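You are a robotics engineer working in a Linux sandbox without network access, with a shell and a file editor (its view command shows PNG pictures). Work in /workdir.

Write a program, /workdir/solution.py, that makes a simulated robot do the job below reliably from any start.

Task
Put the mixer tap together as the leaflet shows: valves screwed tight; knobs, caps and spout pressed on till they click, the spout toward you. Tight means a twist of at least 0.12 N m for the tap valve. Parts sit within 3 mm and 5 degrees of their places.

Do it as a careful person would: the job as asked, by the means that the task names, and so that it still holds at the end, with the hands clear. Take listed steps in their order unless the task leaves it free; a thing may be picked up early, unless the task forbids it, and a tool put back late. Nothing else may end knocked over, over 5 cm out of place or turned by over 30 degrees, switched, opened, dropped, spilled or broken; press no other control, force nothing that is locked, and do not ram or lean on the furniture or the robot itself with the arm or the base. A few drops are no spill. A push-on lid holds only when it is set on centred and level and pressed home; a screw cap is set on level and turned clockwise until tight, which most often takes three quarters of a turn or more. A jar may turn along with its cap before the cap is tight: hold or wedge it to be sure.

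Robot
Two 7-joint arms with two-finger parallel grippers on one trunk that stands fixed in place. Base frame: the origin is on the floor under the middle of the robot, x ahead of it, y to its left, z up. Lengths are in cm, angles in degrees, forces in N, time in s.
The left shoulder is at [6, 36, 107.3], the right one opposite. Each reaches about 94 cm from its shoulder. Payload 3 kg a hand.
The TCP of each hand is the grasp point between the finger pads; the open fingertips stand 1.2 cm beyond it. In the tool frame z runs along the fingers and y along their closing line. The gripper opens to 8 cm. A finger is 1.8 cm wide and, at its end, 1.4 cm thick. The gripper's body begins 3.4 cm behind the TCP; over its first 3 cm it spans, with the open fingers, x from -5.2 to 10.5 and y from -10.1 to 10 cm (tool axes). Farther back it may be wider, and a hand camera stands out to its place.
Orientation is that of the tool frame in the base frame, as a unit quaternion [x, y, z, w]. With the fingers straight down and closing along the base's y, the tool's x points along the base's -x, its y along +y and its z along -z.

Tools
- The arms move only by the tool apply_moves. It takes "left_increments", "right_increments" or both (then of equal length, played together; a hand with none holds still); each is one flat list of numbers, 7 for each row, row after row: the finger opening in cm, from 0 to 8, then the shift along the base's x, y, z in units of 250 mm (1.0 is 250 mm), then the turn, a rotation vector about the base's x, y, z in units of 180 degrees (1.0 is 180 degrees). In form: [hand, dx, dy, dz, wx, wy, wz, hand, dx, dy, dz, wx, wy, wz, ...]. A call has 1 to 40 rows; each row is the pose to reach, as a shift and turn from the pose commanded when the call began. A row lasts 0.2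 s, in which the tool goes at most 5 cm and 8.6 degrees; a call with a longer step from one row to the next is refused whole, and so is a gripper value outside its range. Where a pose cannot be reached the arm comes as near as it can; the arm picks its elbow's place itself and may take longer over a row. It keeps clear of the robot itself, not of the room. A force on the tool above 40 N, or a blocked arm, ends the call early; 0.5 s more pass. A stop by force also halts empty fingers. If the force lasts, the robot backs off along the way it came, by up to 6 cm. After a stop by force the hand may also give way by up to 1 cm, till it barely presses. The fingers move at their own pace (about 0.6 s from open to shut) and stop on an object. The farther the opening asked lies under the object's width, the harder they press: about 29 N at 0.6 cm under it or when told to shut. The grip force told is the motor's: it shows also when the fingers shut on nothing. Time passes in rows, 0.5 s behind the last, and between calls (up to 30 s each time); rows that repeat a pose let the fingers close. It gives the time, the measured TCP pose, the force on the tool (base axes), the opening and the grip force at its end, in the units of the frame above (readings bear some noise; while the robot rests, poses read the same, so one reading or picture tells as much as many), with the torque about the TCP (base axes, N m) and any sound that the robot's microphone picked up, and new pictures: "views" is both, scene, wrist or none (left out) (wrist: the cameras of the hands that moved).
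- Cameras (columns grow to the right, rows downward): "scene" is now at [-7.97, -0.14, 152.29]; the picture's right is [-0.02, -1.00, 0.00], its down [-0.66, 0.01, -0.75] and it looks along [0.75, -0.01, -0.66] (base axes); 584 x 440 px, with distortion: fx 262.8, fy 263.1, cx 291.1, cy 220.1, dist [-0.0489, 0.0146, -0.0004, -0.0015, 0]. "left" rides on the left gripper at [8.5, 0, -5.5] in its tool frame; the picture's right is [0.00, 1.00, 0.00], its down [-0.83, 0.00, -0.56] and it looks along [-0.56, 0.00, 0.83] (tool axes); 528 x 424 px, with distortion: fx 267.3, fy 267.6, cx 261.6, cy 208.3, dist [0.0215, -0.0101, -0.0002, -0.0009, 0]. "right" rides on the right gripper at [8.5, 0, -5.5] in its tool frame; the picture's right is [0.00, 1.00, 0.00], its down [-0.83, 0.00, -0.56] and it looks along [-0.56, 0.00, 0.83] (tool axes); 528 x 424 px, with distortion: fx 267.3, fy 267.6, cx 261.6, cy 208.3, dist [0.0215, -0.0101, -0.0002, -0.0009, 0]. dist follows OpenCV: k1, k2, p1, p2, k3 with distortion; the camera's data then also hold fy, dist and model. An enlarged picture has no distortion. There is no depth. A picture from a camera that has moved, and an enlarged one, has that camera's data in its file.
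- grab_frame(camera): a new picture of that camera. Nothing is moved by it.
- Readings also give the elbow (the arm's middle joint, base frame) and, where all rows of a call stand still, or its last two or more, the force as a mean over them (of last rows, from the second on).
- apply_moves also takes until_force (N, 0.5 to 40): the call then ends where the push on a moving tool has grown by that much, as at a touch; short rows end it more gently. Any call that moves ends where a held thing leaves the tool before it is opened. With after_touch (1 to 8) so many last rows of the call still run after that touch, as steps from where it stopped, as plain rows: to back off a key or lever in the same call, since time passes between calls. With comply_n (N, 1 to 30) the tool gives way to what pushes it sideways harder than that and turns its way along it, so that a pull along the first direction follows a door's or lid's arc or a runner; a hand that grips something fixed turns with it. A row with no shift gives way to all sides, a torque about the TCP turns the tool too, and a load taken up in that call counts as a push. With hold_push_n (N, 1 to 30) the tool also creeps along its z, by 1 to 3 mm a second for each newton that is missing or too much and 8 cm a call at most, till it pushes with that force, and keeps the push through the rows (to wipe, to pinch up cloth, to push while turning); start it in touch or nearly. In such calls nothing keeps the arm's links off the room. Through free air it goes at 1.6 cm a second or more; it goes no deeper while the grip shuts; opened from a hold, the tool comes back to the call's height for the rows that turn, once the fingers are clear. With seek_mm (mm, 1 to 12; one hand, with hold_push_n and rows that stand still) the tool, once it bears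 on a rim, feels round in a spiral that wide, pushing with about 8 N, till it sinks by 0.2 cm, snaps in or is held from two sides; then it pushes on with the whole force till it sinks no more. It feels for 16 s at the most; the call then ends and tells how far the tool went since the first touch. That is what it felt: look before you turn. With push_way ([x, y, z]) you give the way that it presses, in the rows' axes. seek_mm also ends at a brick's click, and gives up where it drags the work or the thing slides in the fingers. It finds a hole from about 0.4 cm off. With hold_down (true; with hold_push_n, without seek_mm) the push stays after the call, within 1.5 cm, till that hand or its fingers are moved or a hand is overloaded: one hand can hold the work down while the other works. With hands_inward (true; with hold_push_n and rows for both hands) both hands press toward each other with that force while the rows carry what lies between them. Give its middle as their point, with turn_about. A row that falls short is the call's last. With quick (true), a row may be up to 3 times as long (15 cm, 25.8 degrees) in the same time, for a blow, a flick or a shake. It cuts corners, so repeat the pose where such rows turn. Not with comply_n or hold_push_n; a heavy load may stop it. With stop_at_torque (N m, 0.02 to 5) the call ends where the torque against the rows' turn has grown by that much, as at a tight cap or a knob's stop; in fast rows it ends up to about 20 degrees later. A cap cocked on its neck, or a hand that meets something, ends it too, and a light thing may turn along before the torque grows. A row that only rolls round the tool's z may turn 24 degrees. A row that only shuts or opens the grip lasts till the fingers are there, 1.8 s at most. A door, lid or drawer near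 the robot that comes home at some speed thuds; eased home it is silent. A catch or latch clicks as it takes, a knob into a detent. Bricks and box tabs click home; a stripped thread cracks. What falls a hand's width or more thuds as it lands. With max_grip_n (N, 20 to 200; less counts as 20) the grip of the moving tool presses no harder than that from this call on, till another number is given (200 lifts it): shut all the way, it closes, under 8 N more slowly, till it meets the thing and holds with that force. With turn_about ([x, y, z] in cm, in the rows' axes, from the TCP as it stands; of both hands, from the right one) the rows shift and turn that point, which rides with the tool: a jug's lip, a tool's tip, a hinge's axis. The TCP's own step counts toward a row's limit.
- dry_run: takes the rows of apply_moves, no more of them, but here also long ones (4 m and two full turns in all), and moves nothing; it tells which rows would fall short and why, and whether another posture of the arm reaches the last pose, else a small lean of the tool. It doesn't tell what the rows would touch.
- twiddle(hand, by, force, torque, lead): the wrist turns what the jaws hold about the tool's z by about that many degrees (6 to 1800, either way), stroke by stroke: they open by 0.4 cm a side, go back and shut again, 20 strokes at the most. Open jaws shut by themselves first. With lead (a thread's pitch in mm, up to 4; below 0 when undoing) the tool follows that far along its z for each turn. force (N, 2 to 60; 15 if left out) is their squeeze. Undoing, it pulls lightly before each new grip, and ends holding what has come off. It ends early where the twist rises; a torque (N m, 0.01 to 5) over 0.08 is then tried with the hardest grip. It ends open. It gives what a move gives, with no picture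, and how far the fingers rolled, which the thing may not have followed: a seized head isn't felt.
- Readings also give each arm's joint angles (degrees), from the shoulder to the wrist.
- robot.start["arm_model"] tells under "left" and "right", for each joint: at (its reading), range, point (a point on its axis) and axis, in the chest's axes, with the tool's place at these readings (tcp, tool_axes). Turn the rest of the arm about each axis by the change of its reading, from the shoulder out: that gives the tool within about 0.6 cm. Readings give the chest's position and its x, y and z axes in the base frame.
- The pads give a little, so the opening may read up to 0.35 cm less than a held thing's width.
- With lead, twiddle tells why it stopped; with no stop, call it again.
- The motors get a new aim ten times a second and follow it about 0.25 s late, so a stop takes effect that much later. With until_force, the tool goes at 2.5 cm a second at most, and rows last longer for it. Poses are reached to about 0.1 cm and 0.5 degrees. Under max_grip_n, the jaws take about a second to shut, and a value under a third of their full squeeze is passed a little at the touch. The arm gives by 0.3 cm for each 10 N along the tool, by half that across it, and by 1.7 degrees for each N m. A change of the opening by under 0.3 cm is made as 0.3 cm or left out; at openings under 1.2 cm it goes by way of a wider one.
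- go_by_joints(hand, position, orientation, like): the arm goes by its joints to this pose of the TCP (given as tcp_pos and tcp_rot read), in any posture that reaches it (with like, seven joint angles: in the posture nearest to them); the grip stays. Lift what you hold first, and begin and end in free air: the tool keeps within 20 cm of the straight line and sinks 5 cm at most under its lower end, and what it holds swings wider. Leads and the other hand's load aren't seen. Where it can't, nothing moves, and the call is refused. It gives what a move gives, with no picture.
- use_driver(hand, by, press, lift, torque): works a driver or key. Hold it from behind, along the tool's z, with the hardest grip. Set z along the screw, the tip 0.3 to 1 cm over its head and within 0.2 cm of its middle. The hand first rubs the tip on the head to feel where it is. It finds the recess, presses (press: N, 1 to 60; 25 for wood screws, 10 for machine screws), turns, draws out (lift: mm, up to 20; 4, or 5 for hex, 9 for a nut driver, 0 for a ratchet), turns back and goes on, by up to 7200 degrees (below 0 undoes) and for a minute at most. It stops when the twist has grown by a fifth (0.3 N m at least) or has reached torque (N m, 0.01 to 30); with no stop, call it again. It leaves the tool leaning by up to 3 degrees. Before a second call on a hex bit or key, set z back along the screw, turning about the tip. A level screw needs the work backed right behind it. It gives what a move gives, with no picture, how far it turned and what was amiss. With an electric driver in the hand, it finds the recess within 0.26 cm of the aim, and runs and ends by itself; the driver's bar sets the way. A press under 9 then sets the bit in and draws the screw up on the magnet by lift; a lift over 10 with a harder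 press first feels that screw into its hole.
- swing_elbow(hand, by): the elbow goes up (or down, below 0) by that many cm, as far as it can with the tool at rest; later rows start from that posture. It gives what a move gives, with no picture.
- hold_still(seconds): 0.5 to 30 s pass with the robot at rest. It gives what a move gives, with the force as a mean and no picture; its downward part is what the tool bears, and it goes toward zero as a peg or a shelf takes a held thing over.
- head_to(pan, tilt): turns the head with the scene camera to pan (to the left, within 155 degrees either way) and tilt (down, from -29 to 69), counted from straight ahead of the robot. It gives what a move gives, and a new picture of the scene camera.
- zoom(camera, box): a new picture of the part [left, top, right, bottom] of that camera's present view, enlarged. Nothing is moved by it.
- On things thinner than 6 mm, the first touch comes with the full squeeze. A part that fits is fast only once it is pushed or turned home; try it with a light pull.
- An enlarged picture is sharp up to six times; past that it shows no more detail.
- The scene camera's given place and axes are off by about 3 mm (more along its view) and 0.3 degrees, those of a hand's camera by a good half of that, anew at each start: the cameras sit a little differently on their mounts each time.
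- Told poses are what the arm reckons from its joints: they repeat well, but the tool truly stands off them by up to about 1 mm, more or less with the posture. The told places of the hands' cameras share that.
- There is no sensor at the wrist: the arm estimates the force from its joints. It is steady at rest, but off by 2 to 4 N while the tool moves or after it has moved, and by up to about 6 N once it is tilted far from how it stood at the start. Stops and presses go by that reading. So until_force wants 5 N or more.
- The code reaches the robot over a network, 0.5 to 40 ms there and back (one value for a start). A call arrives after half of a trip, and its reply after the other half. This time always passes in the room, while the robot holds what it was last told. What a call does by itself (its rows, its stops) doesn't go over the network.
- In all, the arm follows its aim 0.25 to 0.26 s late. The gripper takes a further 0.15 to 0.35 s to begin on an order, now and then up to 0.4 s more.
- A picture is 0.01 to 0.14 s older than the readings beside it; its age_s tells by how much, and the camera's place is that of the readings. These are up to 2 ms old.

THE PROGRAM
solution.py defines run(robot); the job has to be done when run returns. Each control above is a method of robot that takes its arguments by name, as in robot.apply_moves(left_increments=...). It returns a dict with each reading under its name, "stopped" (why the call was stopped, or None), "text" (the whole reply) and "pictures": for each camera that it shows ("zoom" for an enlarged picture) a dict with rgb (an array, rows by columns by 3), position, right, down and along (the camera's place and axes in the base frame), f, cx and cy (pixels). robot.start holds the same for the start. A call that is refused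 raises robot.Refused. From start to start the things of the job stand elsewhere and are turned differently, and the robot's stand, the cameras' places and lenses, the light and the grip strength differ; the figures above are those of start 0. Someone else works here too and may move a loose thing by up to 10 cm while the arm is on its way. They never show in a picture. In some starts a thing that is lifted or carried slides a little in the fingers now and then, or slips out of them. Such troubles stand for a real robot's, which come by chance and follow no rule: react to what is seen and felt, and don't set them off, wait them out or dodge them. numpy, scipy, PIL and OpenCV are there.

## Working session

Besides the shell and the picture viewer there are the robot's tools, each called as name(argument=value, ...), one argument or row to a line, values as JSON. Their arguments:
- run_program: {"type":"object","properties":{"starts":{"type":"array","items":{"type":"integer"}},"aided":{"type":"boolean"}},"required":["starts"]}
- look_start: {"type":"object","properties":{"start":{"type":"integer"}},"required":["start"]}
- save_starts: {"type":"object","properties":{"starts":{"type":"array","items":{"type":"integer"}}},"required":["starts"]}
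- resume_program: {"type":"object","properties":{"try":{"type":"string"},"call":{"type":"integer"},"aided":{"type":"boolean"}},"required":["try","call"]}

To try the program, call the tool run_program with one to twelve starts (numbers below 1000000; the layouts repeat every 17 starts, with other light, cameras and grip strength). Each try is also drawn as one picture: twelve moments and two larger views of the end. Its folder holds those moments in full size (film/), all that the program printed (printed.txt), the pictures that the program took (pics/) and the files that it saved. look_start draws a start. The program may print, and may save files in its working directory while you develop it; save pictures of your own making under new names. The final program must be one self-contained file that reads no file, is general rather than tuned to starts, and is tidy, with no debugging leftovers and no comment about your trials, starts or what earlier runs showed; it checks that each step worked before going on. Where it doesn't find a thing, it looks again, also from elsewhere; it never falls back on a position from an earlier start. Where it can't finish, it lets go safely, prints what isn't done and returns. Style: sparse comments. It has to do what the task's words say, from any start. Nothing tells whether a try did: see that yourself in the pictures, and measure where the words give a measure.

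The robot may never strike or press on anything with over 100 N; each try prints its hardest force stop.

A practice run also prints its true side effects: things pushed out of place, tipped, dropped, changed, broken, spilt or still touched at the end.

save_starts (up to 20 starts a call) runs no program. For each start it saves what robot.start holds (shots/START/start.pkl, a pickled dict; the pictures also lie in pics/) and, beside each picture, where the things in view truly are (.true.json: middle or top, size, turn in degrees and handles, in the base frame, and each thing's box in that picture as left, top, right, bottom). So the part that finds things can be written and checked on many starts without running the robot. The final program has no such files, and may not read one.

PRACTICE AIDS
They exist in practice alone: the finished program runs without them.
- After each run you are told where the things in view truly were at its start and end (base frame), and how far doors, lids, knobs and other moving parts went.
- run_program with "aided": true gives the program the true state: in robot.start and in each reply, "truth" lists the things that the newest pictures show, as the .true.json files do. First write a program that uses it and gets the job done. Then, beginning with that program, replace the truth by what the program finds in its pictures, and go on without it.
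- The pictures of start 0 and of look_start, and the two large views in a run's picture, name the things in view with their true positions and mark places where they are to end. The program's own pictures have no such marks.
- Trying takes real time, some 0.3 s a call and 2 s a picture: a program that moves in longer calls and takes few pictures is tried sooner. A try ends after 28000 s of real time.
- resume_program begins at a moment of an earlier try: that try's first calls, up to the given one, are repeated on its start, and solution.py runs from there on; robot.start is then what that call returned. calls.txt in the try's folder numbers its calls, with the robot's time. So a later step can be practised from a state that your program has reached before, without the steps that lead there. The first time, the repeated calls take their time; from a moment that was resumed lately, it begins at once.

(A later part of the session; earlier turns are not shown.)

```bash
cd /workdir && cat src/70_plan.py src/90_job.py
```

```text
# ---------------------------------------------------------------- planning

Way = namedtuple("Way", "cost action hand grip tool")
HOVER, ASTRIDE = 6.0, 5.6
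RELAY, HAND_OVER, HOPELESS = 8.0, 12.0, 90.0


def cheapest(ways):
    return min(ways, key=lambda way: way.cost, default=Way(np.inf, None, None, None, None))


class Planner:
    """Chooses the hands, grips and detours that bring one thing to its place."""

    def __init__(self, bench, hands, step, thing):
        self.bench, self.hands, self.step, self.thing, self.kind = bench, hands, step, thing, step.kind
        self.here, self.there = bench.relief(thing), bench.relief(thing, step.post)
        self.fits, self.spared = {}, {}

    def ways(self, action, hand, grip, poses, relief, hover=HOVER):
        """For each pose of the part the best way to have it there with this grip."""
        turns = spins(self.kind, poses[0])
        tools = [pose @ spin @ grip.pose for pose in poses for spin in turns]
        slack = 0.3 * Z * leaning(self.kind, poses[0])
        cost = hand.rate([tool + slack for tool in tools], grip.wide, relief, hover)
        if poses[0] is self.thing.pose:
            cost += [8 * self.bench.over_ridge(self.thing, tool) + 20 * self.thing.blocks(tool) for tool in tools]
        eyes = np.array([tool.apply(CAMERA.p) + hover * Z for tool in tools])
        aims = np.repeat([pose.apply(self.kind.middle) for pose in poses], len(turns), axis=0)
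        sights = aims[:, None] + np.linspace(0.2, 0.8, 15)[:, None] * (eyes - aims)[:, None]
        cost = (cost + 6 * (relief.gap(sights) < 0.5)).reshape(len(poses), -1)
        return [Way(row.min(), action, hand, grip, tools[i * len(turns) + row.argmin()]) for i, row in enumerate(cost)]

    def direct(self, hand, grip):
        if (hand, grip) not in self.fits:
            height, way = self.bench.release_height(self.step, grip), cheapest([])
            if height <= self.step.high and grip.tilt <= {VALVE: 8, SPOUT: 85, INSERT: 85}.get(self.kind, 50):
                goal = self.bench.goal(self.step, height)
                way = self.ways("fit", hand, grip, [goal], self.there, self.step.clear + 2.5 - height)[0]
            self.fits[hand, grip] = way._replace(cost=way.cost + grip.cost)
        return self.fits[hand, grip]

    def handed(self, hand, grip):
        other, ways = self.hands[hand is self.hands[0]], []
        for second in top_grips(self.kind):
            cost = HAND_OVER + self.direct(other, second).cost
            for a in (0,) if self.kind is SPOUT else (0, 90, 180, 270) if cost < HOPELESS else ():
                spun = Grip(self.kind, Pose(0 * Z, turn(Z, a)) @ second.pose)
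                gap = hand_gap(grip, spun)
                if gap > 0.1:
                    ways.append(Way(cost + cramp(gap), "hand over", other, spun, None))
        return cheapest(ways)

    def finish(self, hand, grip):
        if grip.rough:
            return cheapest([])
        way = self.direct(hand, grip)
        return way if way.cost < HAND_OVER else cheapest([way, self.handed(hand, grip)])

    def takes(self, poses):
        """For each pose, all ways to pick the part up there."""
        columns = [self.ways("pick", hand, grip, poses, self.here)
                   for hand in self.hands for grip in grips_on(self.kind, poses[0])]
        return [[way._replace(cost=way.cost + way.grip.cost) for way in row if way.cost < HOPELESS]
                for row in zip(*columns)]

    def awkward(self, hand, tries):
        """Cost, tool pose and opening for rows of heading, tilt, roll, shifts along x and y, and depth."""
        kind, pose = self.kind, self.thing.pose
        skin = pose.apply(kind.skin[::5])
        floor, height = skin[:, 2].min(), np.ptp(skin[:, 2])
        lowest, highest = (kind.tips, max(kind.tips, height - 0.6)) if upright(pose) else (0.15, 0.3)
        tools, penalties = [], []
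        for way, tilt, roll, ahead, side, share in tries:
            askew = 90 if abs(pose.axis[2]) > 0.94 else angle(heading(way + 90), pose.axis * [1, 1, 0])
            askew = min(askew, 180 - askew)
            centre = pose.apply(kind.middle if askew < 15 or kind is not VALVE else 1.4 * Z)
            tool = from_above(lowest + share * (highest - lowest), tilt)
            ahead *= 0.45 if abs(tilt) < 15 or ahead * tilt < 0 else 0.15
            side *= (3.6 - kind.shape.radius) * (upright(pose) and height < 1.5 * kind.shape.radius)
            tools.append(Pose([*centre[:2], floor], turn(Z, way)) @
                         (about(tool, tool.p, turn(X, roll)) + [ahead, side, 0]))
            penalties.append(abs(tilt) / 14 + abs(roll) / 2.5 + 8 * abs(ahead) + 2.5 * abs(side) +
                             1.5 * share * (highest - lowest) +
                             np.interp(askew, [10, 16, 44, 52, 90], [6, 200, 200, 5, 0]))
        pos, rot = np.array([t.p for t in tools]), np.array([t.r for t in tools])
        local = (skin - pos[:, None]) @ rot
        between = (np.abs(local[..., 0]) < 1.6) & (local[..., 2] < 1.8)
        openings = 2 * np.where(between, np.abs(local[..., 1]), 0).max(1) + 0.8
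        room = np.concatenate([self.here.room(pos[k], rot[k], FINE_SKIN + openings[k, None, None] / 2 * FINE_SPREAD)
                               for k in np.array_split(np.arange(len(pos)), len(pos) // 30)])
        beyond = np.maximum(hand.arm.overreach(pos, rot), 0) + np.maximum(openings - 8, 0)
        return cramp(room) + penalties + 100 * beyond, tools, openings

    def wedged(self, hand):
        """Searches at random for a way to a part that the usual grips can't get at."""
        if norm((self.thing.middle - hand.arm.shoulder)[:2]) > 92:
            return cheapest([])
        random = np.random.default_rng(0)
        low, high = np.array([[-20, -50, -12, -1, -1, 0], [380, 50, 12, 1, 1, 1]])
        tries = random.uniform(low, high, (900, 6))
        for spread in (0.1, 0.07, 0.05, 0.04, 0.03, 0.02, 0.01, 0):
            cost, tools, openings = self.awkward(hand, tries)
            best = np.argsort(cost)[:80]
            if spread < 0.06:
                cost[best] += np.minimum(hand.rate([tools[i] for i in best], 0, self.here, arm_only=True), 150)
                best = best[np.argsort(cost[best])]
            tries = np.repeat(tries[best[:20]], 15, axis=0)
            noise = spread * random.normal(size=tries.shape) * (np.arange(len(tries)) % 15 > 0)[:, None]
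            tries = np.clip(tries + noise * (high - low) * [0.5, 1, 2, 3, 2, 2], low, high)
        tool, rough = tools[best[0]], not upright(self.thing.pose)
        held = tool.inverse() @ self.thing.pose
        grip = Grip(self.kind, (held if rough else centred(self.kind, held)).inverse(), 4, rough)
        grip.wide = openings[best[0]]
        note("wedged", hand.name, cost[best[0]], tries[0], openings[best[0]])
        return Way(cost[best[0]] + grip.cost, "pick", hand, grip, tool)

    def picks(self):
        ways = self.takes([self.thing.pose])[0]
        if cheapest(ways).cost > 14 and self.kind not in (SEAL, RING, SPOUT):
            ways += [self.wedged(hand) for hand in self.hands]
        return sorted((way for way in ways if way.cost < HOPELESS), key=lambda way: way.cost)

    def spares(self, rest):
        """Poses in which the part may be set down on the way, and the cost from each of them on."""
        if self.kind is SPOUT:
            poses = [self.bench.goal(self.step, -1.56) @ Pose(0 * Z, turn(Z, a)) for a in range(0, 360, 30)]
        else:
            poses = [resting(self.kind, r) + spot for spot in self.bench.free_spots(self.thing, 10)
                     for r in turned(rest, 45)]
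        return poses, [min((way.cost + self.finish(way.hand, way.grip).cost for way in row), default=np.inf)
                       for row in (self.takes(poses) if poses else [])]

    def relayed(self, hand, grip):
        rest = self.kind.usual_rest
        if abs(grip.tilt - angle(rest.axis, Z)) > 50 or grip.rough:
            rest = self.kind.rest_near(angle(self.thing.pose.axis, Z))
        if rest not in self.spared:
            self.spared[rest] = self.spares(rest)
        poses, costs = self.spared[rest]
        if not poses:
            return cheapest([])
        lowest = (poses[0] @ grip.pose).apply(Gripper(grip.wide).skin()[:-len(PALM_SKIN)])[:, 2].min()
        lift = max(0, self.bench.table + 0.03 - lowest) * Z
        ways = self.ways("set down", hand, grip, [pose + lift for pose in poses], self.here)
        return cheapest(way._replace(cost=way.cost + RELAY + cost) for way, cost in zip(ways, costs))

    def needless(self, cost):
        return cost < RELAY + 4 + HAND_OVER * (not upright(self.thing.pose))

    def onward(self, hand, grip):
        """What to do next with the part in this hand."""
        way = self.finish(hand, grip)
        return way if self.needless(way.cost) else cheapest([way, self.relayed(hand, grip)])

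    def begin(self, follows=None):
        """How to pick the part up, with the cost of all that follows."""
        best, picks = cheapest([]), self.picks()
        for follow in follows or (self.finish, self.relayed):
            for way in picks:
                if way.cost < best.cost:
                    best = cheapest([best, way._replace(cost=way.cost + follow(way.hand, way.grip).cost)])
            if self.needless(best.cost):
                break
        return best

    def astride(self, middle, direction):
        """The best way to have the open jaws on either side of a ring, closing along a direction."""
        ways = []
        for hand, grip in itertools.product(self.hands, top_grips(self.kind)):
            offsets = np.array([0, 15, -15, 30, -30] * 2)
            tools = [Pose(middle, turn(Z, bearing(direction) + a)) @ grip.pose for a in offsets + np.repeat([90, -90], 5)]
            cost = hand.rate(tools, ASTRIDE, self.there) + np.abs(offsets) / 5 + grip.cost
            ways.append(Way(cost.min(), "nudge", hand, grip, tools[cost.argmin()]))
        return cheapest(ways)

    def meetings(self, giver, way):
        """Poses of the giving hand, low over bare table, at which the other can take the part; the best first."""
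        held, taker = giver.load.held, way.hand
        heights = (20, 26) if self.kind is SPOUT else (12, 17, 22)
        tries = list(itertools.product(self.bench.free_spots(self.thing, 5), heights, (60, 90, 120, -60, -90, -120),
                                       (-85, -60, -45, 45, 60, 85), (0,) if self.kind is VALVE else (0, 45, -45, 90)))
        tools = [Pose(spot + height * Z, turn(Z, yaw) @ turn(Y, tilt) @ DOWN @ turn(Z, roll))
                 for spot, height, yaw, tilt, roll in tries]
        takes = [tool @ held @ way.grip.pose for tool in tools]
        cost = giver.rate(tools, giver.opening + 2, self.here, 0) + taker.rate(takes, way.grip.wide, self.here, 0)
        order = [i for i in np.argsort(cost)[:60] if cost[i] < HOPELESS]
        if not order:
            return []
        links = [hand.arm.links(hand.arm.solve(np.array([poses[i].p for i in order]),
                                               np.array([poses[i].r for i in order]))[0])[:, :6]
                 for hand, poses in ((giver, tools), (taker, takes))]
        apart = np.linalg.norm(links[0][:, :, None] - links[1][:, None], axis=3).min((1, 2))
        cost = cost[order] + 2 * np.maximum(28 - apart, 0) + [tools[i].p[2] / 10 for i in order]
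        return [tools[order[i]] for i in np.argsort(cost)]
# ---------------------------------------------------------------- the job

class Job(Fitter):
    def held_grip(self, thing):
        if not thing.rough:
            thing.held = centred(thing.kind, thing.held)
        return Grip(thing.kind, thing.held.inverse(), rough=thing.rough)

    def advance(self, step):
        """Makes the next move toward a step; tells when the step is done."""
        bench, hand = self.bench, self.holder()
        if hand is None:
            if bench.missing():
                self.look_again(step)
                return self.done(step)
            things = [t for t in bench.things if t.kind is step.kind and t.loose]
            way, thing = min(((Planner(bench, self.hands, step, t).begin(), t) for t in things), key=lambda w: w[0].cost)
            note("plan", step.kind.name, way.cost, way.hand and (way.hand.name, way.grip.tilt, way.grip.rough), hand_time(self))
            if way.cost < 60 or not self.make_room(thing):
                if way.hand is None:
                    raise Trouble(f"the {step.kind.name} can't be got at")
                self.pick(thing, way)
            return False
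        self.check_load(hand)
        self.park(self.other(hand))
        planner = Planner(bench, self.hands, step, hand.load)
        way = planner.onward(hand, self.held_grip(hand.load))
        note("onward", way.action, way.cost)
        if way.cost > 2 * HOPELESS:
            raise Trouble(f"there is no way on with the {step.kind.name}")
        if way.action == "hand over":
            self.hand_over(planner, way)
        elif way.action == "fit":
            self.fit(step, way)
        elif step.kind is SPOUT:
            self.lower(hand, step._replace(low=-1.5), way.tool, (way.tool @ hand.load.held).r)
            self.let_go(hand)
            hand.line(hand.pose + 4 * Z)
        else:
            self.set_down(way)
        return self.done(step)

    def look_again(self, step=None):
        """Searches near where a thing was last, on the step's post, and then everywhere."""
        bench = self.bench
        self.look_near(self.clue)
        for thing in bench.missing()[:1]:
            if step and thing.kind is step.kind and norm((self.clue - bench.post(step.post).p)[:2]) < 7:
                self.look_on_post(thing, step)
        if bench.missing():
            self.look_everywhere(self.clue)
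        if bench.missing():
            raise Trouble(f"the {bench.missing()[0].kind.name} can't be found")

    def done(self, step):
        return any(t.step is step for t in self.bench.things)

    def planner(self, thing):
        return Planner(self.bench, self.hands, [s for s in STEPS if s.kind is thing.kind][-1], thing)

    def clear_the_way(self):
        """Moves the parts that the growing tap would shut in."""
        bench = self.bench
        for thing in sorted(bench.things, key=lambda t: -t.kind.shape.top):
            if thing.pose is None or np.abs(bench.tap.local(thing.middle))[:2].max() > 36 or bench.on_rack(thing):
                continue
            planner = self.planner(thing)
            now = cheapest(planner.takes([thing.pose])[0]).cost
            for step in STEPS[:STEPS.index(planner.step)]:
                planner.here.add(bench.goal(step, step.home).apply(step.kind.skin))
            later = cheapest(planner.takes([thing.pose])[0]).cost
            if later > 14 and (later > now + 3 or later > HOPELESS) and STEPS.index(planner.step) > 7:
                note("later", thing.kind.name, now, later)
                self.persist(lambda: self.move_aside(thing))

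    def make_room(self, thing):
        """Moves a neighbour of a thing that is hard to get at; tells whether there was one to move."""
        bench = self.bench
        near = [t for t in bench.standing(thing) if t.loose and not bench.on_rack(t) and norm(t.middle - thing.middle) < 9]
        for other in sorted(near, key=lambda t: norm(t.middle - thing.middle)):
            planner = self.planner(other)
            if planner.begin([planner.relayed]).cost < 45:
                self.persist(lambda: self.move_aside(other))
                return True
        return False

    def move_aside(self, thing):
        """Makes the next move toward having the thing on a free spot; tells when there is no more to do."""
        hand = self.holder()
        if hand is None and self.bench.missing():
            self.look_again()
            return True
        planner = self.planner(thing)
        if hand is None:
            way = planner.begin([planner.relayed])
            note("aside", thing.kind.name, way.cost)
            return way.hand is None or self.pick(thing, way)
        way = planner.relayed(hand, self.held_grip(thing))
        if way.cost > 2 * HOPELESS:
            raise Trouble(f"there is no place for the {thing.kind.name}")
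        self.set_down(way)
        return True

    def recover(self):
        """Lifts the hands clear after a mishap."""
        for hand in self.hands:
            try:
                self.check_load(hand)
            except Trouble as trouble:
                print(f"Trying again: {trouble}.")
            if hand.pose.p[2] < self.bench.table + 18 and not self.other(hand).load:
                hand.line(hand.pose + 5 * Z, step=2)

    def persist(self, move):
        """Repeats a move until it tells that it is done."""
        mishaps = 0
        for _ in range(30):
            try:
                if move():
                    return
            except (Trouble, self.robot.Refused) as trouble:
                mishaps += 1
                note("TROUBLE", trouble)
                if mishaps > 5:
                    raise
                print(f"Trying again: {trouble}.")
                self.recover()
        raise Trouble("a step takes too many moves")

    def assemble(self):
        for hand in self.hands:
            hand.calibrate()
            hand.grip = 8.0
        self.park(*self.hands)
        self.find_bench()
        self.clue = self.bench.tap.p
        self.clear_the_way()
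        for step in STEPS:
            self.persist(lambda: self.advance(step))

    def withdraw(self):
        """Sets down what a hand still holds, and takes the hands away."""
        hand = self.holder()
        if hand:
            self.recover()
        if hand and hand.load:
            spot = self.bench.free_spots(hand.load, 1)[0]
            lowest = hand.pose.apply(hand.skin())[:, 2].min()
            tool = Pose([*spot[:2], hand.pose.p[2] - lowest + self.bench.table], hand.pose.r)
            self.go(hand, tool + HOVER * Z)
            hand.descend(tool + 0.1 * Z, 8, 0.7)
            self.let_go(hand)
            hand.line(hand.pose + HOVER * Z)
        self.park(*self.hands)


def run(robot):
    job = Job(robot)
    for stage in (job.assemble, job.withdraw):
        try:
            stage()
        except (Trouble, robot.Refused) as trouble:
            print(f"Stopped: {trouble}.")
    left = [step.kind.name for step in STEPS if not (job.bench and job.done(step))]
    print("Not fitted: " + ", ".join(left) + "." if left else "The tap is assembled.")
```

```bash
cd /workdir && for s in 26 1; do echo == $s; grep -vE "^[0-9]+ (mount|neighbour|fly|flown)" runs/038_start$s/notes.txt | cut -c1-230 | head -60; done
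```

```text
== 26
11 tap 0.418 [76.369 -5.888 73.544] [76.034 -5.014 74.029] 0.126 [array([76.073, -4.997, 74.05 ]), array([75.994, -5.013, 73.989])]
12 found flow insert 0.795 [ 63.575 -13.44   74.028] [-0.  0.  1.]
13 found red index cap 0.78 [60.022 16.016 74.026] [0. 0. 1.]
14 found blue index cap 0.722 [64.7   -7.041 74.027] [ 0. -0.  1.]
15 found valve seal 0.647 [ 77.128 -36.412  76.228] [ 0. -0.  1.]
16 found valve shroud 0.634 [75.366 15.676 74.024] [0. 0. 1.]
17 found spout collar 0.629 [ 60.352 -20.274  74.024] [ 0. -0.  1.]
18 found washer jumper 0.618 [59.288  4.775 74.028] [-0.  0.  1.]
19 found washer jumper 0.611 [ 61.384 -35.91   74.028] [-0.  0.  1.]
20 found valve shroud 0.599 [ 83.94  -21.301  74.027] [0. 0. 1.]
21 found valve seal 0.577 [ 72.157 -36.169  76.228] [0. 0. 1.]
22 found spout ring 0.564 [ 82.184 -36.659  76.228] [-0.  0.  1.]
23 found tap valve 0.544 [62.329 25.019 75.783] [ 0.768 -0.559 -0.313]
24 found tap knob 0.501 [67.355 16.743 74.027] [0. 0. 1.]
25 found tap valve 0.424 [67.083 -0.06  75.784] [ 0.804  0.506 -0.313]
26 found tap knob 0.398 [86.273 -4.204 74.028] [-0. -0.  1.]
27 found swan-neck spout 0.306 [ 86.925 -36.885  75.234] [ 0.046 -0.008  0.999]
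30 feel right 0.0 0.25 -0.049 [-1.8 -1.   5. ] 73.98
35 feel left 0.0 0.25 0.021 [-2.1  2.7  5.4] 74.05
36 clutter
37 survey []
38 plan valve seal 3.661 ('right', 0.0, False) q=[0, 0] mb=550 t=118 real=143 cpu=40
43 sight valve seal 0.48 [ 76.804 -36.444  76.226] [-0.324 -0.032 -0.001] [-0. -0.  1.] TRUE d[-0.    0.04 -0.03] tilt 0
44 down [ 0.026 -0.036  0.042] 0.75 [ 0.9 -0.7  2.2] False
45 grip 1.28 3.02 31.6
46 mode none valve seal
47 onward fit 0.712
48 held valve seal 1.28 [0.028 0.    1.132] 0.447 [-0.277 -0.002  1.136] [ 0.013 -0.007 -1.   ] 0.47 [-0.318 -0.002  1.165] [ 0.022 -0.01  -1.   ] TRUE d[-0.16 -0.19  0.07] tilt 6 x [-0.708 -0.706 -0.003]
49 mark 0.605 [0.023 0.018 0.005]
50 in [] [0.023 0.054 0.49 ] 0.436 [ 0.6 -0.8  2.5] TRUE d[-0.16 -0.16  0.16] tilt 5
51 after valve seal 0.528 0.889 [-0.056 -0.006 -0.033] [-0.008 -0.001  1.   ] TRUE d[ 0.02 -0.1  -0.02] tilt 0
52 seated True True True
53 plan valve seal 3.298 ('right', 0.0, False) q=[0, 9] mb=550 t=164 real=179 cpu=44
54 sight valve seal 0.489 [ 71.801 -36.22   76.246] [-0.031 -0.018  0.018] [-0. -0.  1.] TRUE d[-0.    0.02 -0.05] tilt 0
55 down [-0.081  0.02  -0.057] 0.75 [-0.2 -0.2  2.1] False
56 grip 1.26 3.02 32.0
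57 mode off valve seal
58 onward fit 0.295
59 held valve seal 1.26 [-0.083  0.     1.072] 0.481 [-0.172 -0.003  1.077] [-0.004 -0.001 -1.   ] 0.5 [-0.295 -0.003  1.161] [ 0.005 -0.    -1.   ] TRUE d[-0.1  -0.07 -0.03] tilt 0 x [-0.711 -0.703 -0.003]
60 mark 0.576 [-0.019  0.009 -0.036]
61 in [] [ 0.007 -0.036  0.488] 0.488 [ 0.8 -1.5  0.3] TRUE d[ 0.06  0.04 -0.04] tilt 0
62 after valve seal 0.252 0.168 [-0.167 -0.084  0.055] [-0.01   0.028  1.   ] TRUE d[-1.06  0.88 -0.7 ] tilt 63
63 after valve seal 0.261 0.154 [-0.142 -0.024 -0.   ] [-0.118  0.101  0.988] TRUE d[-1.07  0.81 -0.65] tilt 63
64 TROUBLE the valve seal isn't on its post
65 hunt [ 75.049 -12.017  74.029] ['valve seal']
66 hunt [79.032 -4.008 74.029] ['valve seal']
67 after valve seal 0.233 0.292 [-0.082 -0.083 -0.056] [ 0.031 -0.011  0.999] TRUE d[-1.17  0.9  -0.59] tilt 63
70 maybe valve seal 0.323 [85.204  2.692 74.229] [ 0. -0.  1.]
75 fallen valve seal -0.0 [84.648  2.136 74.229] 0.0 TRUE d[-8.65  0.36  7.37] tilt 0
80 hunt [ 83.107 -37.999  74.029] ['valve seal']
81 hunt [77.041 -8.012 74.029] ['valve seal']
82 hunt [77.014  3.988 74.029] ['valve seal']
83 hunt [ 81.063 -18.003  74.029] ['valve seal']
84 hunt [70.988 15.975 74.029] ['valve seal']
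87 hunt [ 71.054 -14.025  74.029] ['valve seal']
88 hunt [77.027 -2.012 74.029] ['valve seal']
89 hunt [ 99.115 -41.964  74.029] ['valve seal']
94 hunt [88.961 28.014 74.029] ['valve seal']
95 hunt [ 61.098 -34.047  74.029] ['valve seal']
98 hunt [60.953 31.952 74.029] ['valve seal']
== 1
11 tap 0.436 [64.867 20.581 73.373] [64.334 20.488 74.07 ] -45.209 [array([64.353, 20.472, 74.072]), array([64.325, 20.505, 74.048])]
12 found flow insert 0.789 [59.528 28.354 74.069] [-0.  0.  1.]
13 found blue index cap 0.759 [36.313  7.016 74.07 ] [-0.  0.  1.]
14 found red index cap 0.691 [80.898 43.563 74.069] [0. 0. 1.]
15 found washer jumper 0.658 [48.479 20.406 74.07 ] [-0.  0.  1.]
16 found valve shroud 0.64 [81.155 21.783 74.07 ] [-0.  0.  1.]
17 found washer jumper 0.627 [46.022 13.221 74.07 ] [-0.  0.  1.]
18 found valve shroud 0.569 [63.041  4.797 74.069] [-0.  0.  1.]
19 found tap knob 0.569 [84.395 30.708 74.069] [-0.  0.  1.]
20 found swan-neck spout 0.566 [ 51.875 -11.237  75.269] [ 0.027 -0.023  0.999]
21 found spout collar 0.536 [75.504 37.098 74.068] [0. 0. 1.]
22 found valve seal 0.525 [42.189 -0.012 76.269] [ 0. -0.  1.]
23 found tap valve 0.516 [74.5   13.036 75.825] [-0.946  0.084 -0.313]
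24 found valve seal 0.484 [45.435 -3.819 76.269] [ 0. -0.  1.]
25 found tap knob 0.462 [75.981 51.421 74.068] [0. 0. 1.]
26 found tap valve 0.349 [59.402 33.214 75.826] [-0.725  0.614 -0.313]
29 feel right 0.0 0.25 -0.07 [ 0.3 -1.3  5. ] 74.0
34 feel left 0.0 0.25 -0.06 [-0.9 -0.4  2.3] 74.01
35 hunt [45.856 -4.9   74.07 ] ['spout ring']
36 found spout ring 0.614 [48.33  -7.677 76.272] [-0.  0.  1.]
37 clutter
38 survey []
39 plan valve seal 3.459 ('left', 0.0, False) q=[19, -1] mb=693 t=124 real=161 cpu=44
42 sight valve seal 0.548 [41.971 -0.012 76.306] [-0.217  0.     0.037] [-0.  0.  1.] TRUE d[ 0.03  0.11 -0.11] tilt 0
43 down [ 0.019 -0.048  0.004] 1.0 [ 0.   0.1 -0.9] False
44 grip 1.27 3.02 27.8
45 mode off valve seal
46 onward fit 0.235
47 held valve seal 1.27 [0.05  0.    1.134] 0.489 [0.034 0.001 1.137] [-0.006 -0.003 -1.   ] 0.509 [-0.126  0.     1.249] [ 0.01  -0.003 -1.   ] TRUE d[-0.05 -0.02 -0.09] tilt 0 x [-1.     0.006  0.   ]
48 mark 0.604 [ 0.073  0.006 -0.02 ]
49 in [] [0.023 0.031 0.456] 0.428 [ 0.6 -0.1 -1. ] TRUE d[-0.03  0.02 -0.15] tilt 0
50 after valve seal 0.536 0.812 [-0.037  0.706  0.162] [0.018 0.393 0.919] TRUE d[-0.07  0.07 -0.24] tilt 23
51 seated True False True
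52 nudge [-0.032  0.824  0.438] 0.227
53 after valve seal 0.281 0.22 [-0.194  0.027  0.023] [0.034 0.004 0.999] TRUE d[-0.01  1.42 -0.71] tilt 66
54 after valve seal 0.244 0.184 [-0.131  0.028  0.116] [ 0.015 -0.005  1.   ] TRUE d[-0.07  1.42 -0.81] tilt 66
55 TROUBLE the valve seal isn't on its post
56 hunt [71.425 26.119 74.07 ] ['valve seal']
57 hunt [62.93  23.322 74.07 ] ['valve seal']
58 after valve seal 0.234 0.148 [-0.068  0.04   0.047] [-0.103  0.063  0.993] TRUE d[-0.04  1.4  -0.74] tilt 66
61 maybe valve seal 0.526 [47.006 -3.932 74.274] [-0.  0.  1.]
66 fallen valve seal 0.45 [45.152 -3.804 76.563] 0.0 TRUE d[ 0.05  0.   -0.16] tilt 0
67 hunt [50.093 -6.33  74.07 ] ['valve seal']
68 maybe valve seal 0.383 [44.508 -3.704 74.27 ] [ 0. -0.  1.]
69 fallen valve seal 0.367 [45.126 -3.79  76.541] 0.0 TRUE d[ 0.07 -0.01 -0.14] tilt 0
70 hunt [67.177 24.72  74.07 ] ['valve seal']
71 hunt [62.899 14.836 74.07 ] ['valve seal']
72 hunt [79.911 26.088 74.07 ] ['valve seal']
73 hunt [75.756 50.145 74.07 ] ['valve seal']
76 hunt [54.414 14.867 74.07 ] ['valve seal']
79 hunt [37.412  6.444 74.07 ] ['valve seal']
82 hunt [88.416 31.714 74.07 ] ['valve seal']
83 hunt [ 62.795 -13.448  74.07 ] ['valve seal']
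86 hunt [67.198 30.377 74.07 ] ['valve seal']
87 hunt [67.167 21.892 74.07 ] ['valve seal']
90 hunt [101.17   38.738  74.07 ] ['valve seal']
91 TROUBLE the valve seal can't be found
92 hunt [71.425 26.119 74.07 ] ['valve seal']
93 hunt [62.93  23.322 74.07 ] ['valve seal']
94 after valve seal 0.275 0.269 [ 0.006 -0.038  0.037] [ 0.036 -0.021  0.999] TRUE d[-0.14  1.5  -0.73] tilt 66
```

```bash
cd /workdir && for s in 3 4 9 5; do echo == $s; grep -vE "^[0-9]+ (mount|neighbour|fly|flown|found|hunt|feel|tap )" runs/038_start$s/notes.txt | cut -c1-230 | head -28; done; ls runs/038_start1 | head -60; cat sh.py
```

```text
== 3
34 clutter
35 survey []
36 plan valve seal 3.288 ('left', 0.0, False) q=[2, -1] mb=580 t=116 real=155 cpu=44
37 sight valve seal 0.528 [ 35.144 -11.994  76.305] [ 0.355 -0.089  0.002] [-0.  0.  1.] TRUE d[-0.04  0.09 -0.11] tilt 0
38 down [ 0.026 -0.006  0.046] 0.75 [-0.1 -3.4  0.6] False
39 event left apply_moves stopped in row 1 (left hand): the force on the tool passed its limit at 40 N (the readings are from after the stop); the commanded pose is now the measured one ['stops so far: 1, the hardest at 40 N', 'st
40 grip 0.17 3.02 33.4
41 TROUBLE the jaws didn't close on the valve seal
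42 plan valve seal 3.233 ('left', 0.0, False) q=[14, -1] mb=580 t=136 real=173 cpu=47
43 sight valve seal -0.01 [ 34.809 -11.957  76.31 ] [-0.336  0.037  0.004] [-0.  0.  1.] TRUE d[ 0.39 -0.34  1.19] tilt 90
44 TROUBLE the valve seal is no longer where it was
46 maybe valve seal 0.675 [34.291 -7.113 76.496] [0. 0. 1.]
49 fallen valve seal 0.47 [34.301 -7.046 76.603] 0.0 TRUE d[-0.    0.05 -0.2 ] tilt 0
51 maybe spout ring 0.595 [ 35.859 -16.992  76.501] [-0.  0.  1.]
52 fallen spout ring 0.485 [ 35.833 -16.922  76.6  ] 0.0 TRUE d[-0.03  0.02 -0.2 ] tilt 0
54 maybe swan-neck spout 0.489 [ 31.954 -21.521  82.909] [-0.02  -0.005  1.   ]
55 fallen swan-neck spout 0.451 [ 37.149 -26.323  83.031] 1.465 TRUE d[-0.03  0.08 -0.04] tilt 2
58 maybe valve seal 0.285 [34.08  -5.251 74.302] [-0. -0.  1.]
61 fallen valve seal 0.366 [34.289 -7.039 76.601] 0.876 TRUE d[ 0.01  0.04 -0.2 ] tilt 0
64 maybe valve seal 0.573 [35.225 -7.156 74.305] [-0.  0.  1.]
67 fallen valve seal 0.325 [34.305 -7.005 76.589] 0.242 TRUE d[-0.01  0.   -0.19] tilt 0
83 TROUBLE the valve seal can't be found
87 maybe valve seal 0.526 [34.201 -6.43  74.299] [-0. -0.  1.]
88 fallen valve seal 0.395 [34.279 -7.027 76.676] 1.175 TRUE d[ 0.02  0.03 -0.28] tilt 0
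106 maybe valve seal 0.411 [33.087 -7.468 74.3  ] [0. 0. 1.]
107 fallen valve seal 0.183 [34.586 -6.624 75.588] 55.598 TRUE d[-0.29 -0.38  0.81] tilt 0
118 TROUBLE the valve seal can't be found
122 maybe valve seal 0.49 [34.574 -6.522 74.298] [0. 0. 1.]
== 4
36 clutter
37 survey []
38 plan valve seal 11.352 ('right', 0.0, False) q=[1, 0] mb=628 t=122 real=188 cpu=63
43 sight valve seal 0.548 [ 80.771 -25.148  76.284] [ 0.137 -0.133  0.023] [-0.  0.  1.] TRUE d[-0.07  0.05 -0.08] tilt 0
44 down [0.019 0.008 0.088] 1.0 [-1.   1.3  2.1] False
45 grip 1.28 3.02 27.7
46 mode none valve seal
47 onward set down 8.3
48 held valve seal 1.28 [0.015 0.    1.218] 0.567 [ 0.033 -0.005  1.224] [-0.     0.001 -1.   ] 0.606 [-0.106 -0.006  1.327] [ 0.013  0.001 -1.   ] TRUE d[-0.1   0.1  -0.13] tilt 0 x [-1.     0.006  0.   ]
49 plan valve seal 0.298 ('left', 0.0, False) q=[0, 3] mb=628 t=193 real=255 cpu=84
54 sight valve seal 0.588 [ 60.936 -17.577  74.098] [-0.082 -0.013  0.036] [-0.  0.  1.] TRUE d[-0.04 -0.02 -0.1 ] tilt 0
55 down [-0.036  0.017  0.074] 3.0 [-2.   0.7  5.4] False
56 event left apply_moves stopped in row 4 (left hand): the force on the tool passed its limit at 40 N (the readings are from after the stop); the commanded pose is now the measured one ['stops so far: 1, the hardest at 40 N', 'st
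57 grip 1.28 3.02 30.8
58 onward fit 0.286
59 held valve seal 1.28 [0.028 0.    1.194] 0.461 [ 0.003 -0.001  1.199] [-0.007  0.003 -1.   ] 0.486 [-0.185 -0.001  1.332] [ 0.011  0.004 -1.   ] TRUE d[-0.01  0.05 -0.1 ] tilt 0 x [-0.708  0.706 -0.004]
60 mark 0.525 [ 0.038 -0.009 -0.014]
61 in ['stops so far: 1, the hardest at 40 N'] [-0.026  0.002  0.366] 0.367 [1.1 0.6 2. ] TRUE d[ 0.01  0.05 -0.05] tilt 0
62 after valve seal 0.41 0.881 [ 0.039 -0.02  -0.019] [-0.014 -0.002  1.   ] TRUE d[-0.05  0.07 -0.06] tilt 0
63 seated True True True
64 plan valve seal 3.329 ('right', 0.0, False) q=[0, 0] mb=628 t=245 real=295 cpu=88
69 sight valve seal 0.538 [ 75.812 -24.353  76.278] [-0.073 -0.022  0.018] [-0.  0.  1.] TRUE d[-0.01  0.05 -0.08] tilt 0
71 down [-0.042 -0.037 -0.066] 0.75 [ 0.  -0.7  1.6] False
72 grip 1.28 3.02 31.6
73 mode off valve seal
74 onward fit 0.328
75 held valve seal 1.28 [-0.03   0.     1.034] 0.52 [-0.056 -0.006  1.038] [ 0.001 -0.    -1.   ] 0.543 [-0.177 -0.005  1.125] [ 0.01  0.   -1.  ] TRUE d[ 0.   -0.01 -0.01] tilt 1 x [-0.711 -0.703 -0.   ]
76 mark 0.556 [ 0.015  0.055 -0.027]
== 9
44 clutter
45 survey []
46 plan valve seal 3.963 ('right', 0.0, False) q=[0, 10] mb=585 t=149 real=193 cpu=54
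47 sight valve seal 0.484 [ 71.786 -36.143  76.181] [-0.198 -0.085  0.019] [ 0. -0.  1.] TRUE d[ 0.01 -0.06  0.02] tilt 0
49 down [ 0.024 -0.017 -0.017] 0.75 [-0.4 -0.4  0.5] False
50 grip 1.29 3.02 31.6
51 mode off valve seal
52 onward fit 0.869
53 held valve seal 1.29 [-0.023  0.     1.133] 0.452 [-0.279 -0.     1.129] [ 0.01  -0.008 -1.   ] 0.462 [-0.244  0.002  1.103] [ 0.009 -0.012 -1.   ] TRUE d[ 0.28 -0.22  0.2 ] tilt 4 x [ 0.711 -0.703  0.005]
54 mark 0.575 [-0.085  0.081 -0.011]
55 in [] [ 0.043 -0.004  0.447] 0.427 [-0.6  0.5  1.1] TRUE d[ 0.04 -0.09  0.17] tilt 4
56 after valve seal 0.286 0.18 [ 0.196 -0.144  0.027] [0.008 0.034 0.999] TRUE d[ 0.98  0.85 -0.61] tilt 65
57 after valve seal 0.23 0.253 [-0.041 -0.114  0.087] [ 0.073 -0.144  0.987] TRUE d[ 1.21  0.85 -0.67] tilt 65
58 TROUBLE the valve seal isn't on its post
61 after valve seal 0.241 0.241 [-0.143 -0.081  0.125] [-0.058 -0.118  0.991] TRUE d[ 1.25  0.9  -0.71] tilt 65
64 maybe valve seal 0.629 [ 79.419 -37.306  74.165] [-0.  0.  1.]
67 fallen valve seal 0.436 [ 76.85  -36.358  76.447] 0.383 TRUE d[-0.05 -0.04 -0.05] tilt 0
69 maybe valve seal 0.455 [ 76.5   -36.502  74.161] [-0.  0.  1.]
70 fallen valve seal 0.464 [ 76.831 -36.338  76.446] 0.0 TRUE d[-0.03 -0.06 -0.05] tilt 0
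88 TROUBLE the valve seal can't be found
91 after valve seal 0.238 0.239 [-0.145 -0.067  0.134] [-0.038 -0.124  0.992] TRUE d[ 1.25  0.88 -0.72] tilt 65
94 maybe valve seal 0.614 [ 79.42  -37.309  74.165] [-0.  0.  1.]
97 fallen valve seal 0.453 [ 76.837 -36.356  76.452] 0.495 TRUE d[-0.04 -0.04 -0.05] tilt 0
99 maybe valve seal 0.454 [ 76.461 -36.566  74.161] [0. 0. 1.]
100 fallen valve seal 0.499 [ 76.827 -36.351  76.472] 0.0 TRUE d[-0.03 -0.05 -0.07] tilt 0
118 TROUBLE the valve seal can't be found
121 after valve seal 0.243 0.243 [-0.14  -0.066  0.176] [-0.038 -0.124  0.992] TRUE d[ 1.24  0.88 -0.76] tilt 65
124 maybe valve seal 0.618 [ 79.419 -37.306  74.165] [-0.  0.  1.]
== 5
37 clutter
38 survey []
39 plan valve seal 11.907 ('right', 0.0, False) q=[4, 0] mb=574 t=124 real=178 cpu=60
44 sight valve seal 0.526 [ 77.11  -18.391  76.266] [0.298 0.169 0.032] [-0.  0.  1.] TRUE d[-0.11  0.09 -0.07] tilt 0
45 down [-0.     0.011  0.019] 1.0 [ 0.2  1.2 -0.1] False
46 grip 1.25 3.02 31.5
47 mode off valve seal
48 onward set down 8.933
49 held valve seal 1.25 [-0.021  0.     1.149] 0.464 [-0.027 -0.01   1.152] [ 0.001 -0.001 -1.   ] 0.481 [-0.135 -0.008  1.232] [ 0.009 -0.001 -1.   ] TRUE d[-0.1  -0.05 -0.  ] tilt 0 x [-0.869 -0.495  0.001]
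50 plan valve seal 0.67 ('left', 0.0, False) q=[0, 10] mb=574 t=191 real=246 cpu=79
55 sight valve seal 0.563 [60.953 10.98  74.06 ] [-0.054  0.004  0.025] [-0. -0.  1.] TRUE d[-0.05  0.02 -0.06] tilt 0
56 down [-0.053  0.01   0.105] 2.0 [ 2.  -1.2  3.7] False
57 grip 1.25 3.02 32.0
58 onward fit 0.229
59 event left apply_moves stopped in row 8 (left hand): the held thing left the tool; the commanded pose is now the measured one ['stopped in row 8 (left hand): the held thing left the tool; the commanded pose is now the measured 
60 travel ['stopped in row 8 (left hand): the held thing left the tool; the commanded pose is now the measured one'] [-5.097 -0.779 -2.525] [22.2 41.6 -2.  92.5  1.9 46.  59.3]
61 TROUBLE the valve seal slipped out of the hand
64 after valve seal 0.373 0.0 [-0.026  0.037 -0.081] [0.009 0.022 1.   ] TRUE d[-9.48 -6.9  -7.37] tilt 180
67 maybe valve seal 0.593 [ 74.328 -17.769  74.237] [-0.  0.  1.]
74 fallen valve seal 0.341 [ 72.164 -17.107  76.558] 1.892 TRUE d[ 0.04  0.01 -0.16] tilt 0
78 maybe valve seal 0.431 [ 71.186 -16.665  74.235] [ 0. -0.  1.]
79 fallen valve seal 0.431 [ 72.203 -17.094  76.643] 0.211 TRUE d[-0.   -0.01 -0.24] tilt 0
81 maybe valve seal 0.36 [66.008  5.617 74.234] [ 0. -0.  1.]
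84 fallen valve seal 0.273 [66.548  5.76  74.265] 0.0 TRUE d[-0.05 -0.06 -0.07] tilt 180
105 TROUBLE the valve seal can't be found
110 after valve seal 0.336 0.08 [-0.046 -0.054 -0.092] [0.046 0.009 0.999] TRUE d[-9.47 -6.81 -7.36] tilt 180
113 maybe valve seal 0.591 [ 74.327 -17.769  74.237] [-0.  0.  1.]
120 fallen valve seal 0.446 [ 72.159 -17.065  76.568] 0.0 TRUE d[ 0.04 -0.04 -0.17] tilt 0
calls.txt
film
film.png
n001_mount.jpg
n002_mount.jpg
n011_tap.jpg
n035_hunt.jpg
n037_clutter.jpg
n038_survey.jpg
n042_sight.jpg
n047_held.jpg
n048_mark.jpg
n050_after.jpg
n053_after.jpg
n054_after.jpg
n056_hunt.jpg
n057_hunt.jpg
n058_after.jpg
n066_fallen.jpg
n067_hunt.jpg
n069_fallen.jpg
n070_hunt.jpg
n071_hunt.jpg
n072_hunt.jpg
n073_hunt.jpg
n076_hunt.jpg
n079_hunt.jpg
n082_hunt.jpg
n083_hunt.jpg
n086_hunt.jpg
n087_hunt.jpg
n090_hunt.jpg
n092_hunt.jpg
n093_hunt.jpg
n094_after.jpg
n102_fallen.jpg
n103_hunt.jpg
n107_fallen.jpg
n110_hunt.jpg
n111_hunt.jpg
n112_hunt.jpg
n113_hunt.jpg
n116_hunt.jpg
n119_hunt.jpg
n122_hunt.jpg
n123_hunt.jpg
n126_hunt.jpg
n127_hunt.jpg
n130_hunt.jpg
n132_hunt.jpg
n133_hunt.jpg
n134_after.jpg
n142_fallen.jpg
n143_hunt.jpg
n147_fallen.jpg
n150_hunt.jpg
n151_hunt.jpg
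n152_hunt.jpg
n153_hunt.jpg
n156_hunt.jpg
import sys,glob,cv2,numpy as np
# sh.py run n n n ... : sheet of noted pictures
run=sorted(glob.glob(f'/workdir/runs/{sys.argv[1]}*'))[0]; ims=[]
sc=float([a[2:] for a in sys.argv if a.startswith('s=')][0]) if any(a.startswith('s=') for a in sys.argv) else .7
for a in sys.argv[2:]:
    if a.startswith('s='): continue
    fs=sorted(glob.glob(f'{run}/n{int(a):03d}_*.jpg')) if a.isdigit() else [f for k in range(int(a.split('-')[0]),int(a.split('-')[1])+1) for f in glob.glob(f'{run}/n{k:03d}_*.jpg')] if a[0].isdigit() else sorted(glob.glob(f'{run}/n*{a}*.jpg'))
    for f in fs:
        im=cv2.imread(f); n=max(1,round(im.shape[1]/540)); w=im.shape[1]//n
        for k in range(n):
            t=cv2.resize(im[:,k*w:(k+1)*w],(int(528*sc),int(425*sc)),interpolation=cv2.INTER_AREA); cv2.putText(t,f.split('/')[-1][1:-4],(3,13),0,.45,(0,255,255),1,cv2.LINE_AA); ims.append(t)
nc=min(len(ims),max(1,int(1600/(528*sc))))
while len(ims)%nc: ims.append(0*ims[0])
cv2.imwrite('/workdir/tmp/a.png',np.vstack([np.hstack(ims[i:i+nc]) for i in range(0,len(ims),nc)]))
```

```bash
cd /workdir && grep -n "" runs/038_start3/calls.txt | sed -n 55,100p | cut -c1-260; grep -E "^39 " runs/038_start3/notes.txt;  grep -E "^56 " runs/038_start4/notes.txt; python sh.py 038_start3 37 43 s=1
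```

```text
55:55 123.9 s zoom
56:56 124.8 s apply_moves
57:57 127.6 s apply_moves
58:58 131.0 s apply_moves
59:59 132.0 s apply_moves
60:60 133.2 s apply_moves
61:61 135.1 s apply_moves
62:62 136.4 s apply_moves
63:63 140.9 s apply_moves
64:64 140.9 s zoom
65:65 142.5 s apply_moves
66:66 145.6 s apply_moves
67:67 145.6 s zoom
68:68 178.6 s apply_moves
69:69 178.6 s zoom
70:70 184.3 s apply_moves
71:71 185.7 s apply_moves
72:72 185.7 s zoom
73:73 188.1 s apply_moves
74:74 189.6 s go_by_joints
75:75 191.9 s apply_moves
76:76 192.0 s zoom
77:77 211.3 s apply_moves
78:78 211.3 s zoom
79:79 217.1 s apply_moves
80:80 218.4 s apply_moves
81:81 218.4 s zoom
82:82 221.5 s apply_moves
83:83 221.5 s zoom
84:84 241.0 s apply_moves
85:85 241.1 s zoom
86:86 246.7 s apply_moves
87:87 248.1 s apply_moves
88:88 248.1 s zoom
89:89 251.2 s apply_moves
90:90 251.2 s zoom
91:91 284.8 s apply_moves
92:92 284.8 s zoom
93:93 288.6 s apply_moves
94:94 292.6 s go_by_joints
95:95 295.0 s apply_moves
96:96 295.1 s zoom
97:97 300.9 s apply_moves
98:98 302.2 s apply_moves
99:99 302.3 s zoom
100:100 305.4 s apply_moves
39 event left apply_moves stopped in row 1 (left hand): the force on the tool passed its limit at 40 N (the readings are from after the stop); the commanded pose is now the measured one ['stops so far: 1, the hardest at 40 N', 'stopped in row 1 (left hand): the force on the tool passed its limit at 40 N (the readings are from after the stop); the commanded pose is now the measured one'] [ 35.13  -12.01   77.531] 0.11
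56 event left apply_moves stopped in row 4 (left hand): the force on the tool passed its limit at 40 N (the readings are from after the stop); the commanded pose is now the measured one ['stops so far: 1, the hardest at 40 N', 'stopped in row 4 (left hand): the force on the tool passed its limit at 40 N (the readings are from after the stop); the commanded pose is now the measured one'] [ 60.9   -17.55   75.282] 2.53
```

View /workdir/tmp/a.png

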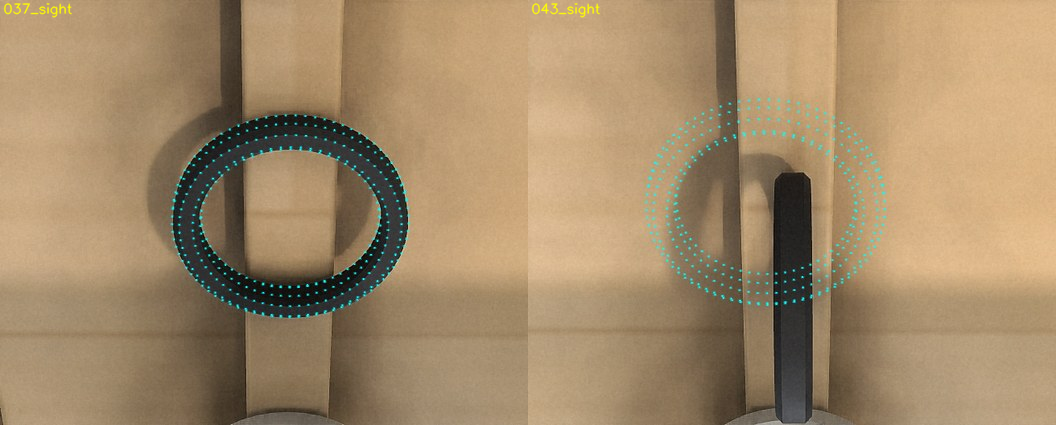

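```bash
cd /workdir; grep -h -A1 -E "^[0-9]+ down .*(True|False)$" runs/0[23]*/notes.txt | grep -E "grip .* 3\.02" | awk '{print $3}' | sort -n | uniq -c
```

```text
      1 0.0
      8 1.25
     13 1.26
     17 1.27
      9 1.28
      2 1.29
      1 2.83
      1 2.84
      2 2.85
      7 2.86
      1 2.87
```

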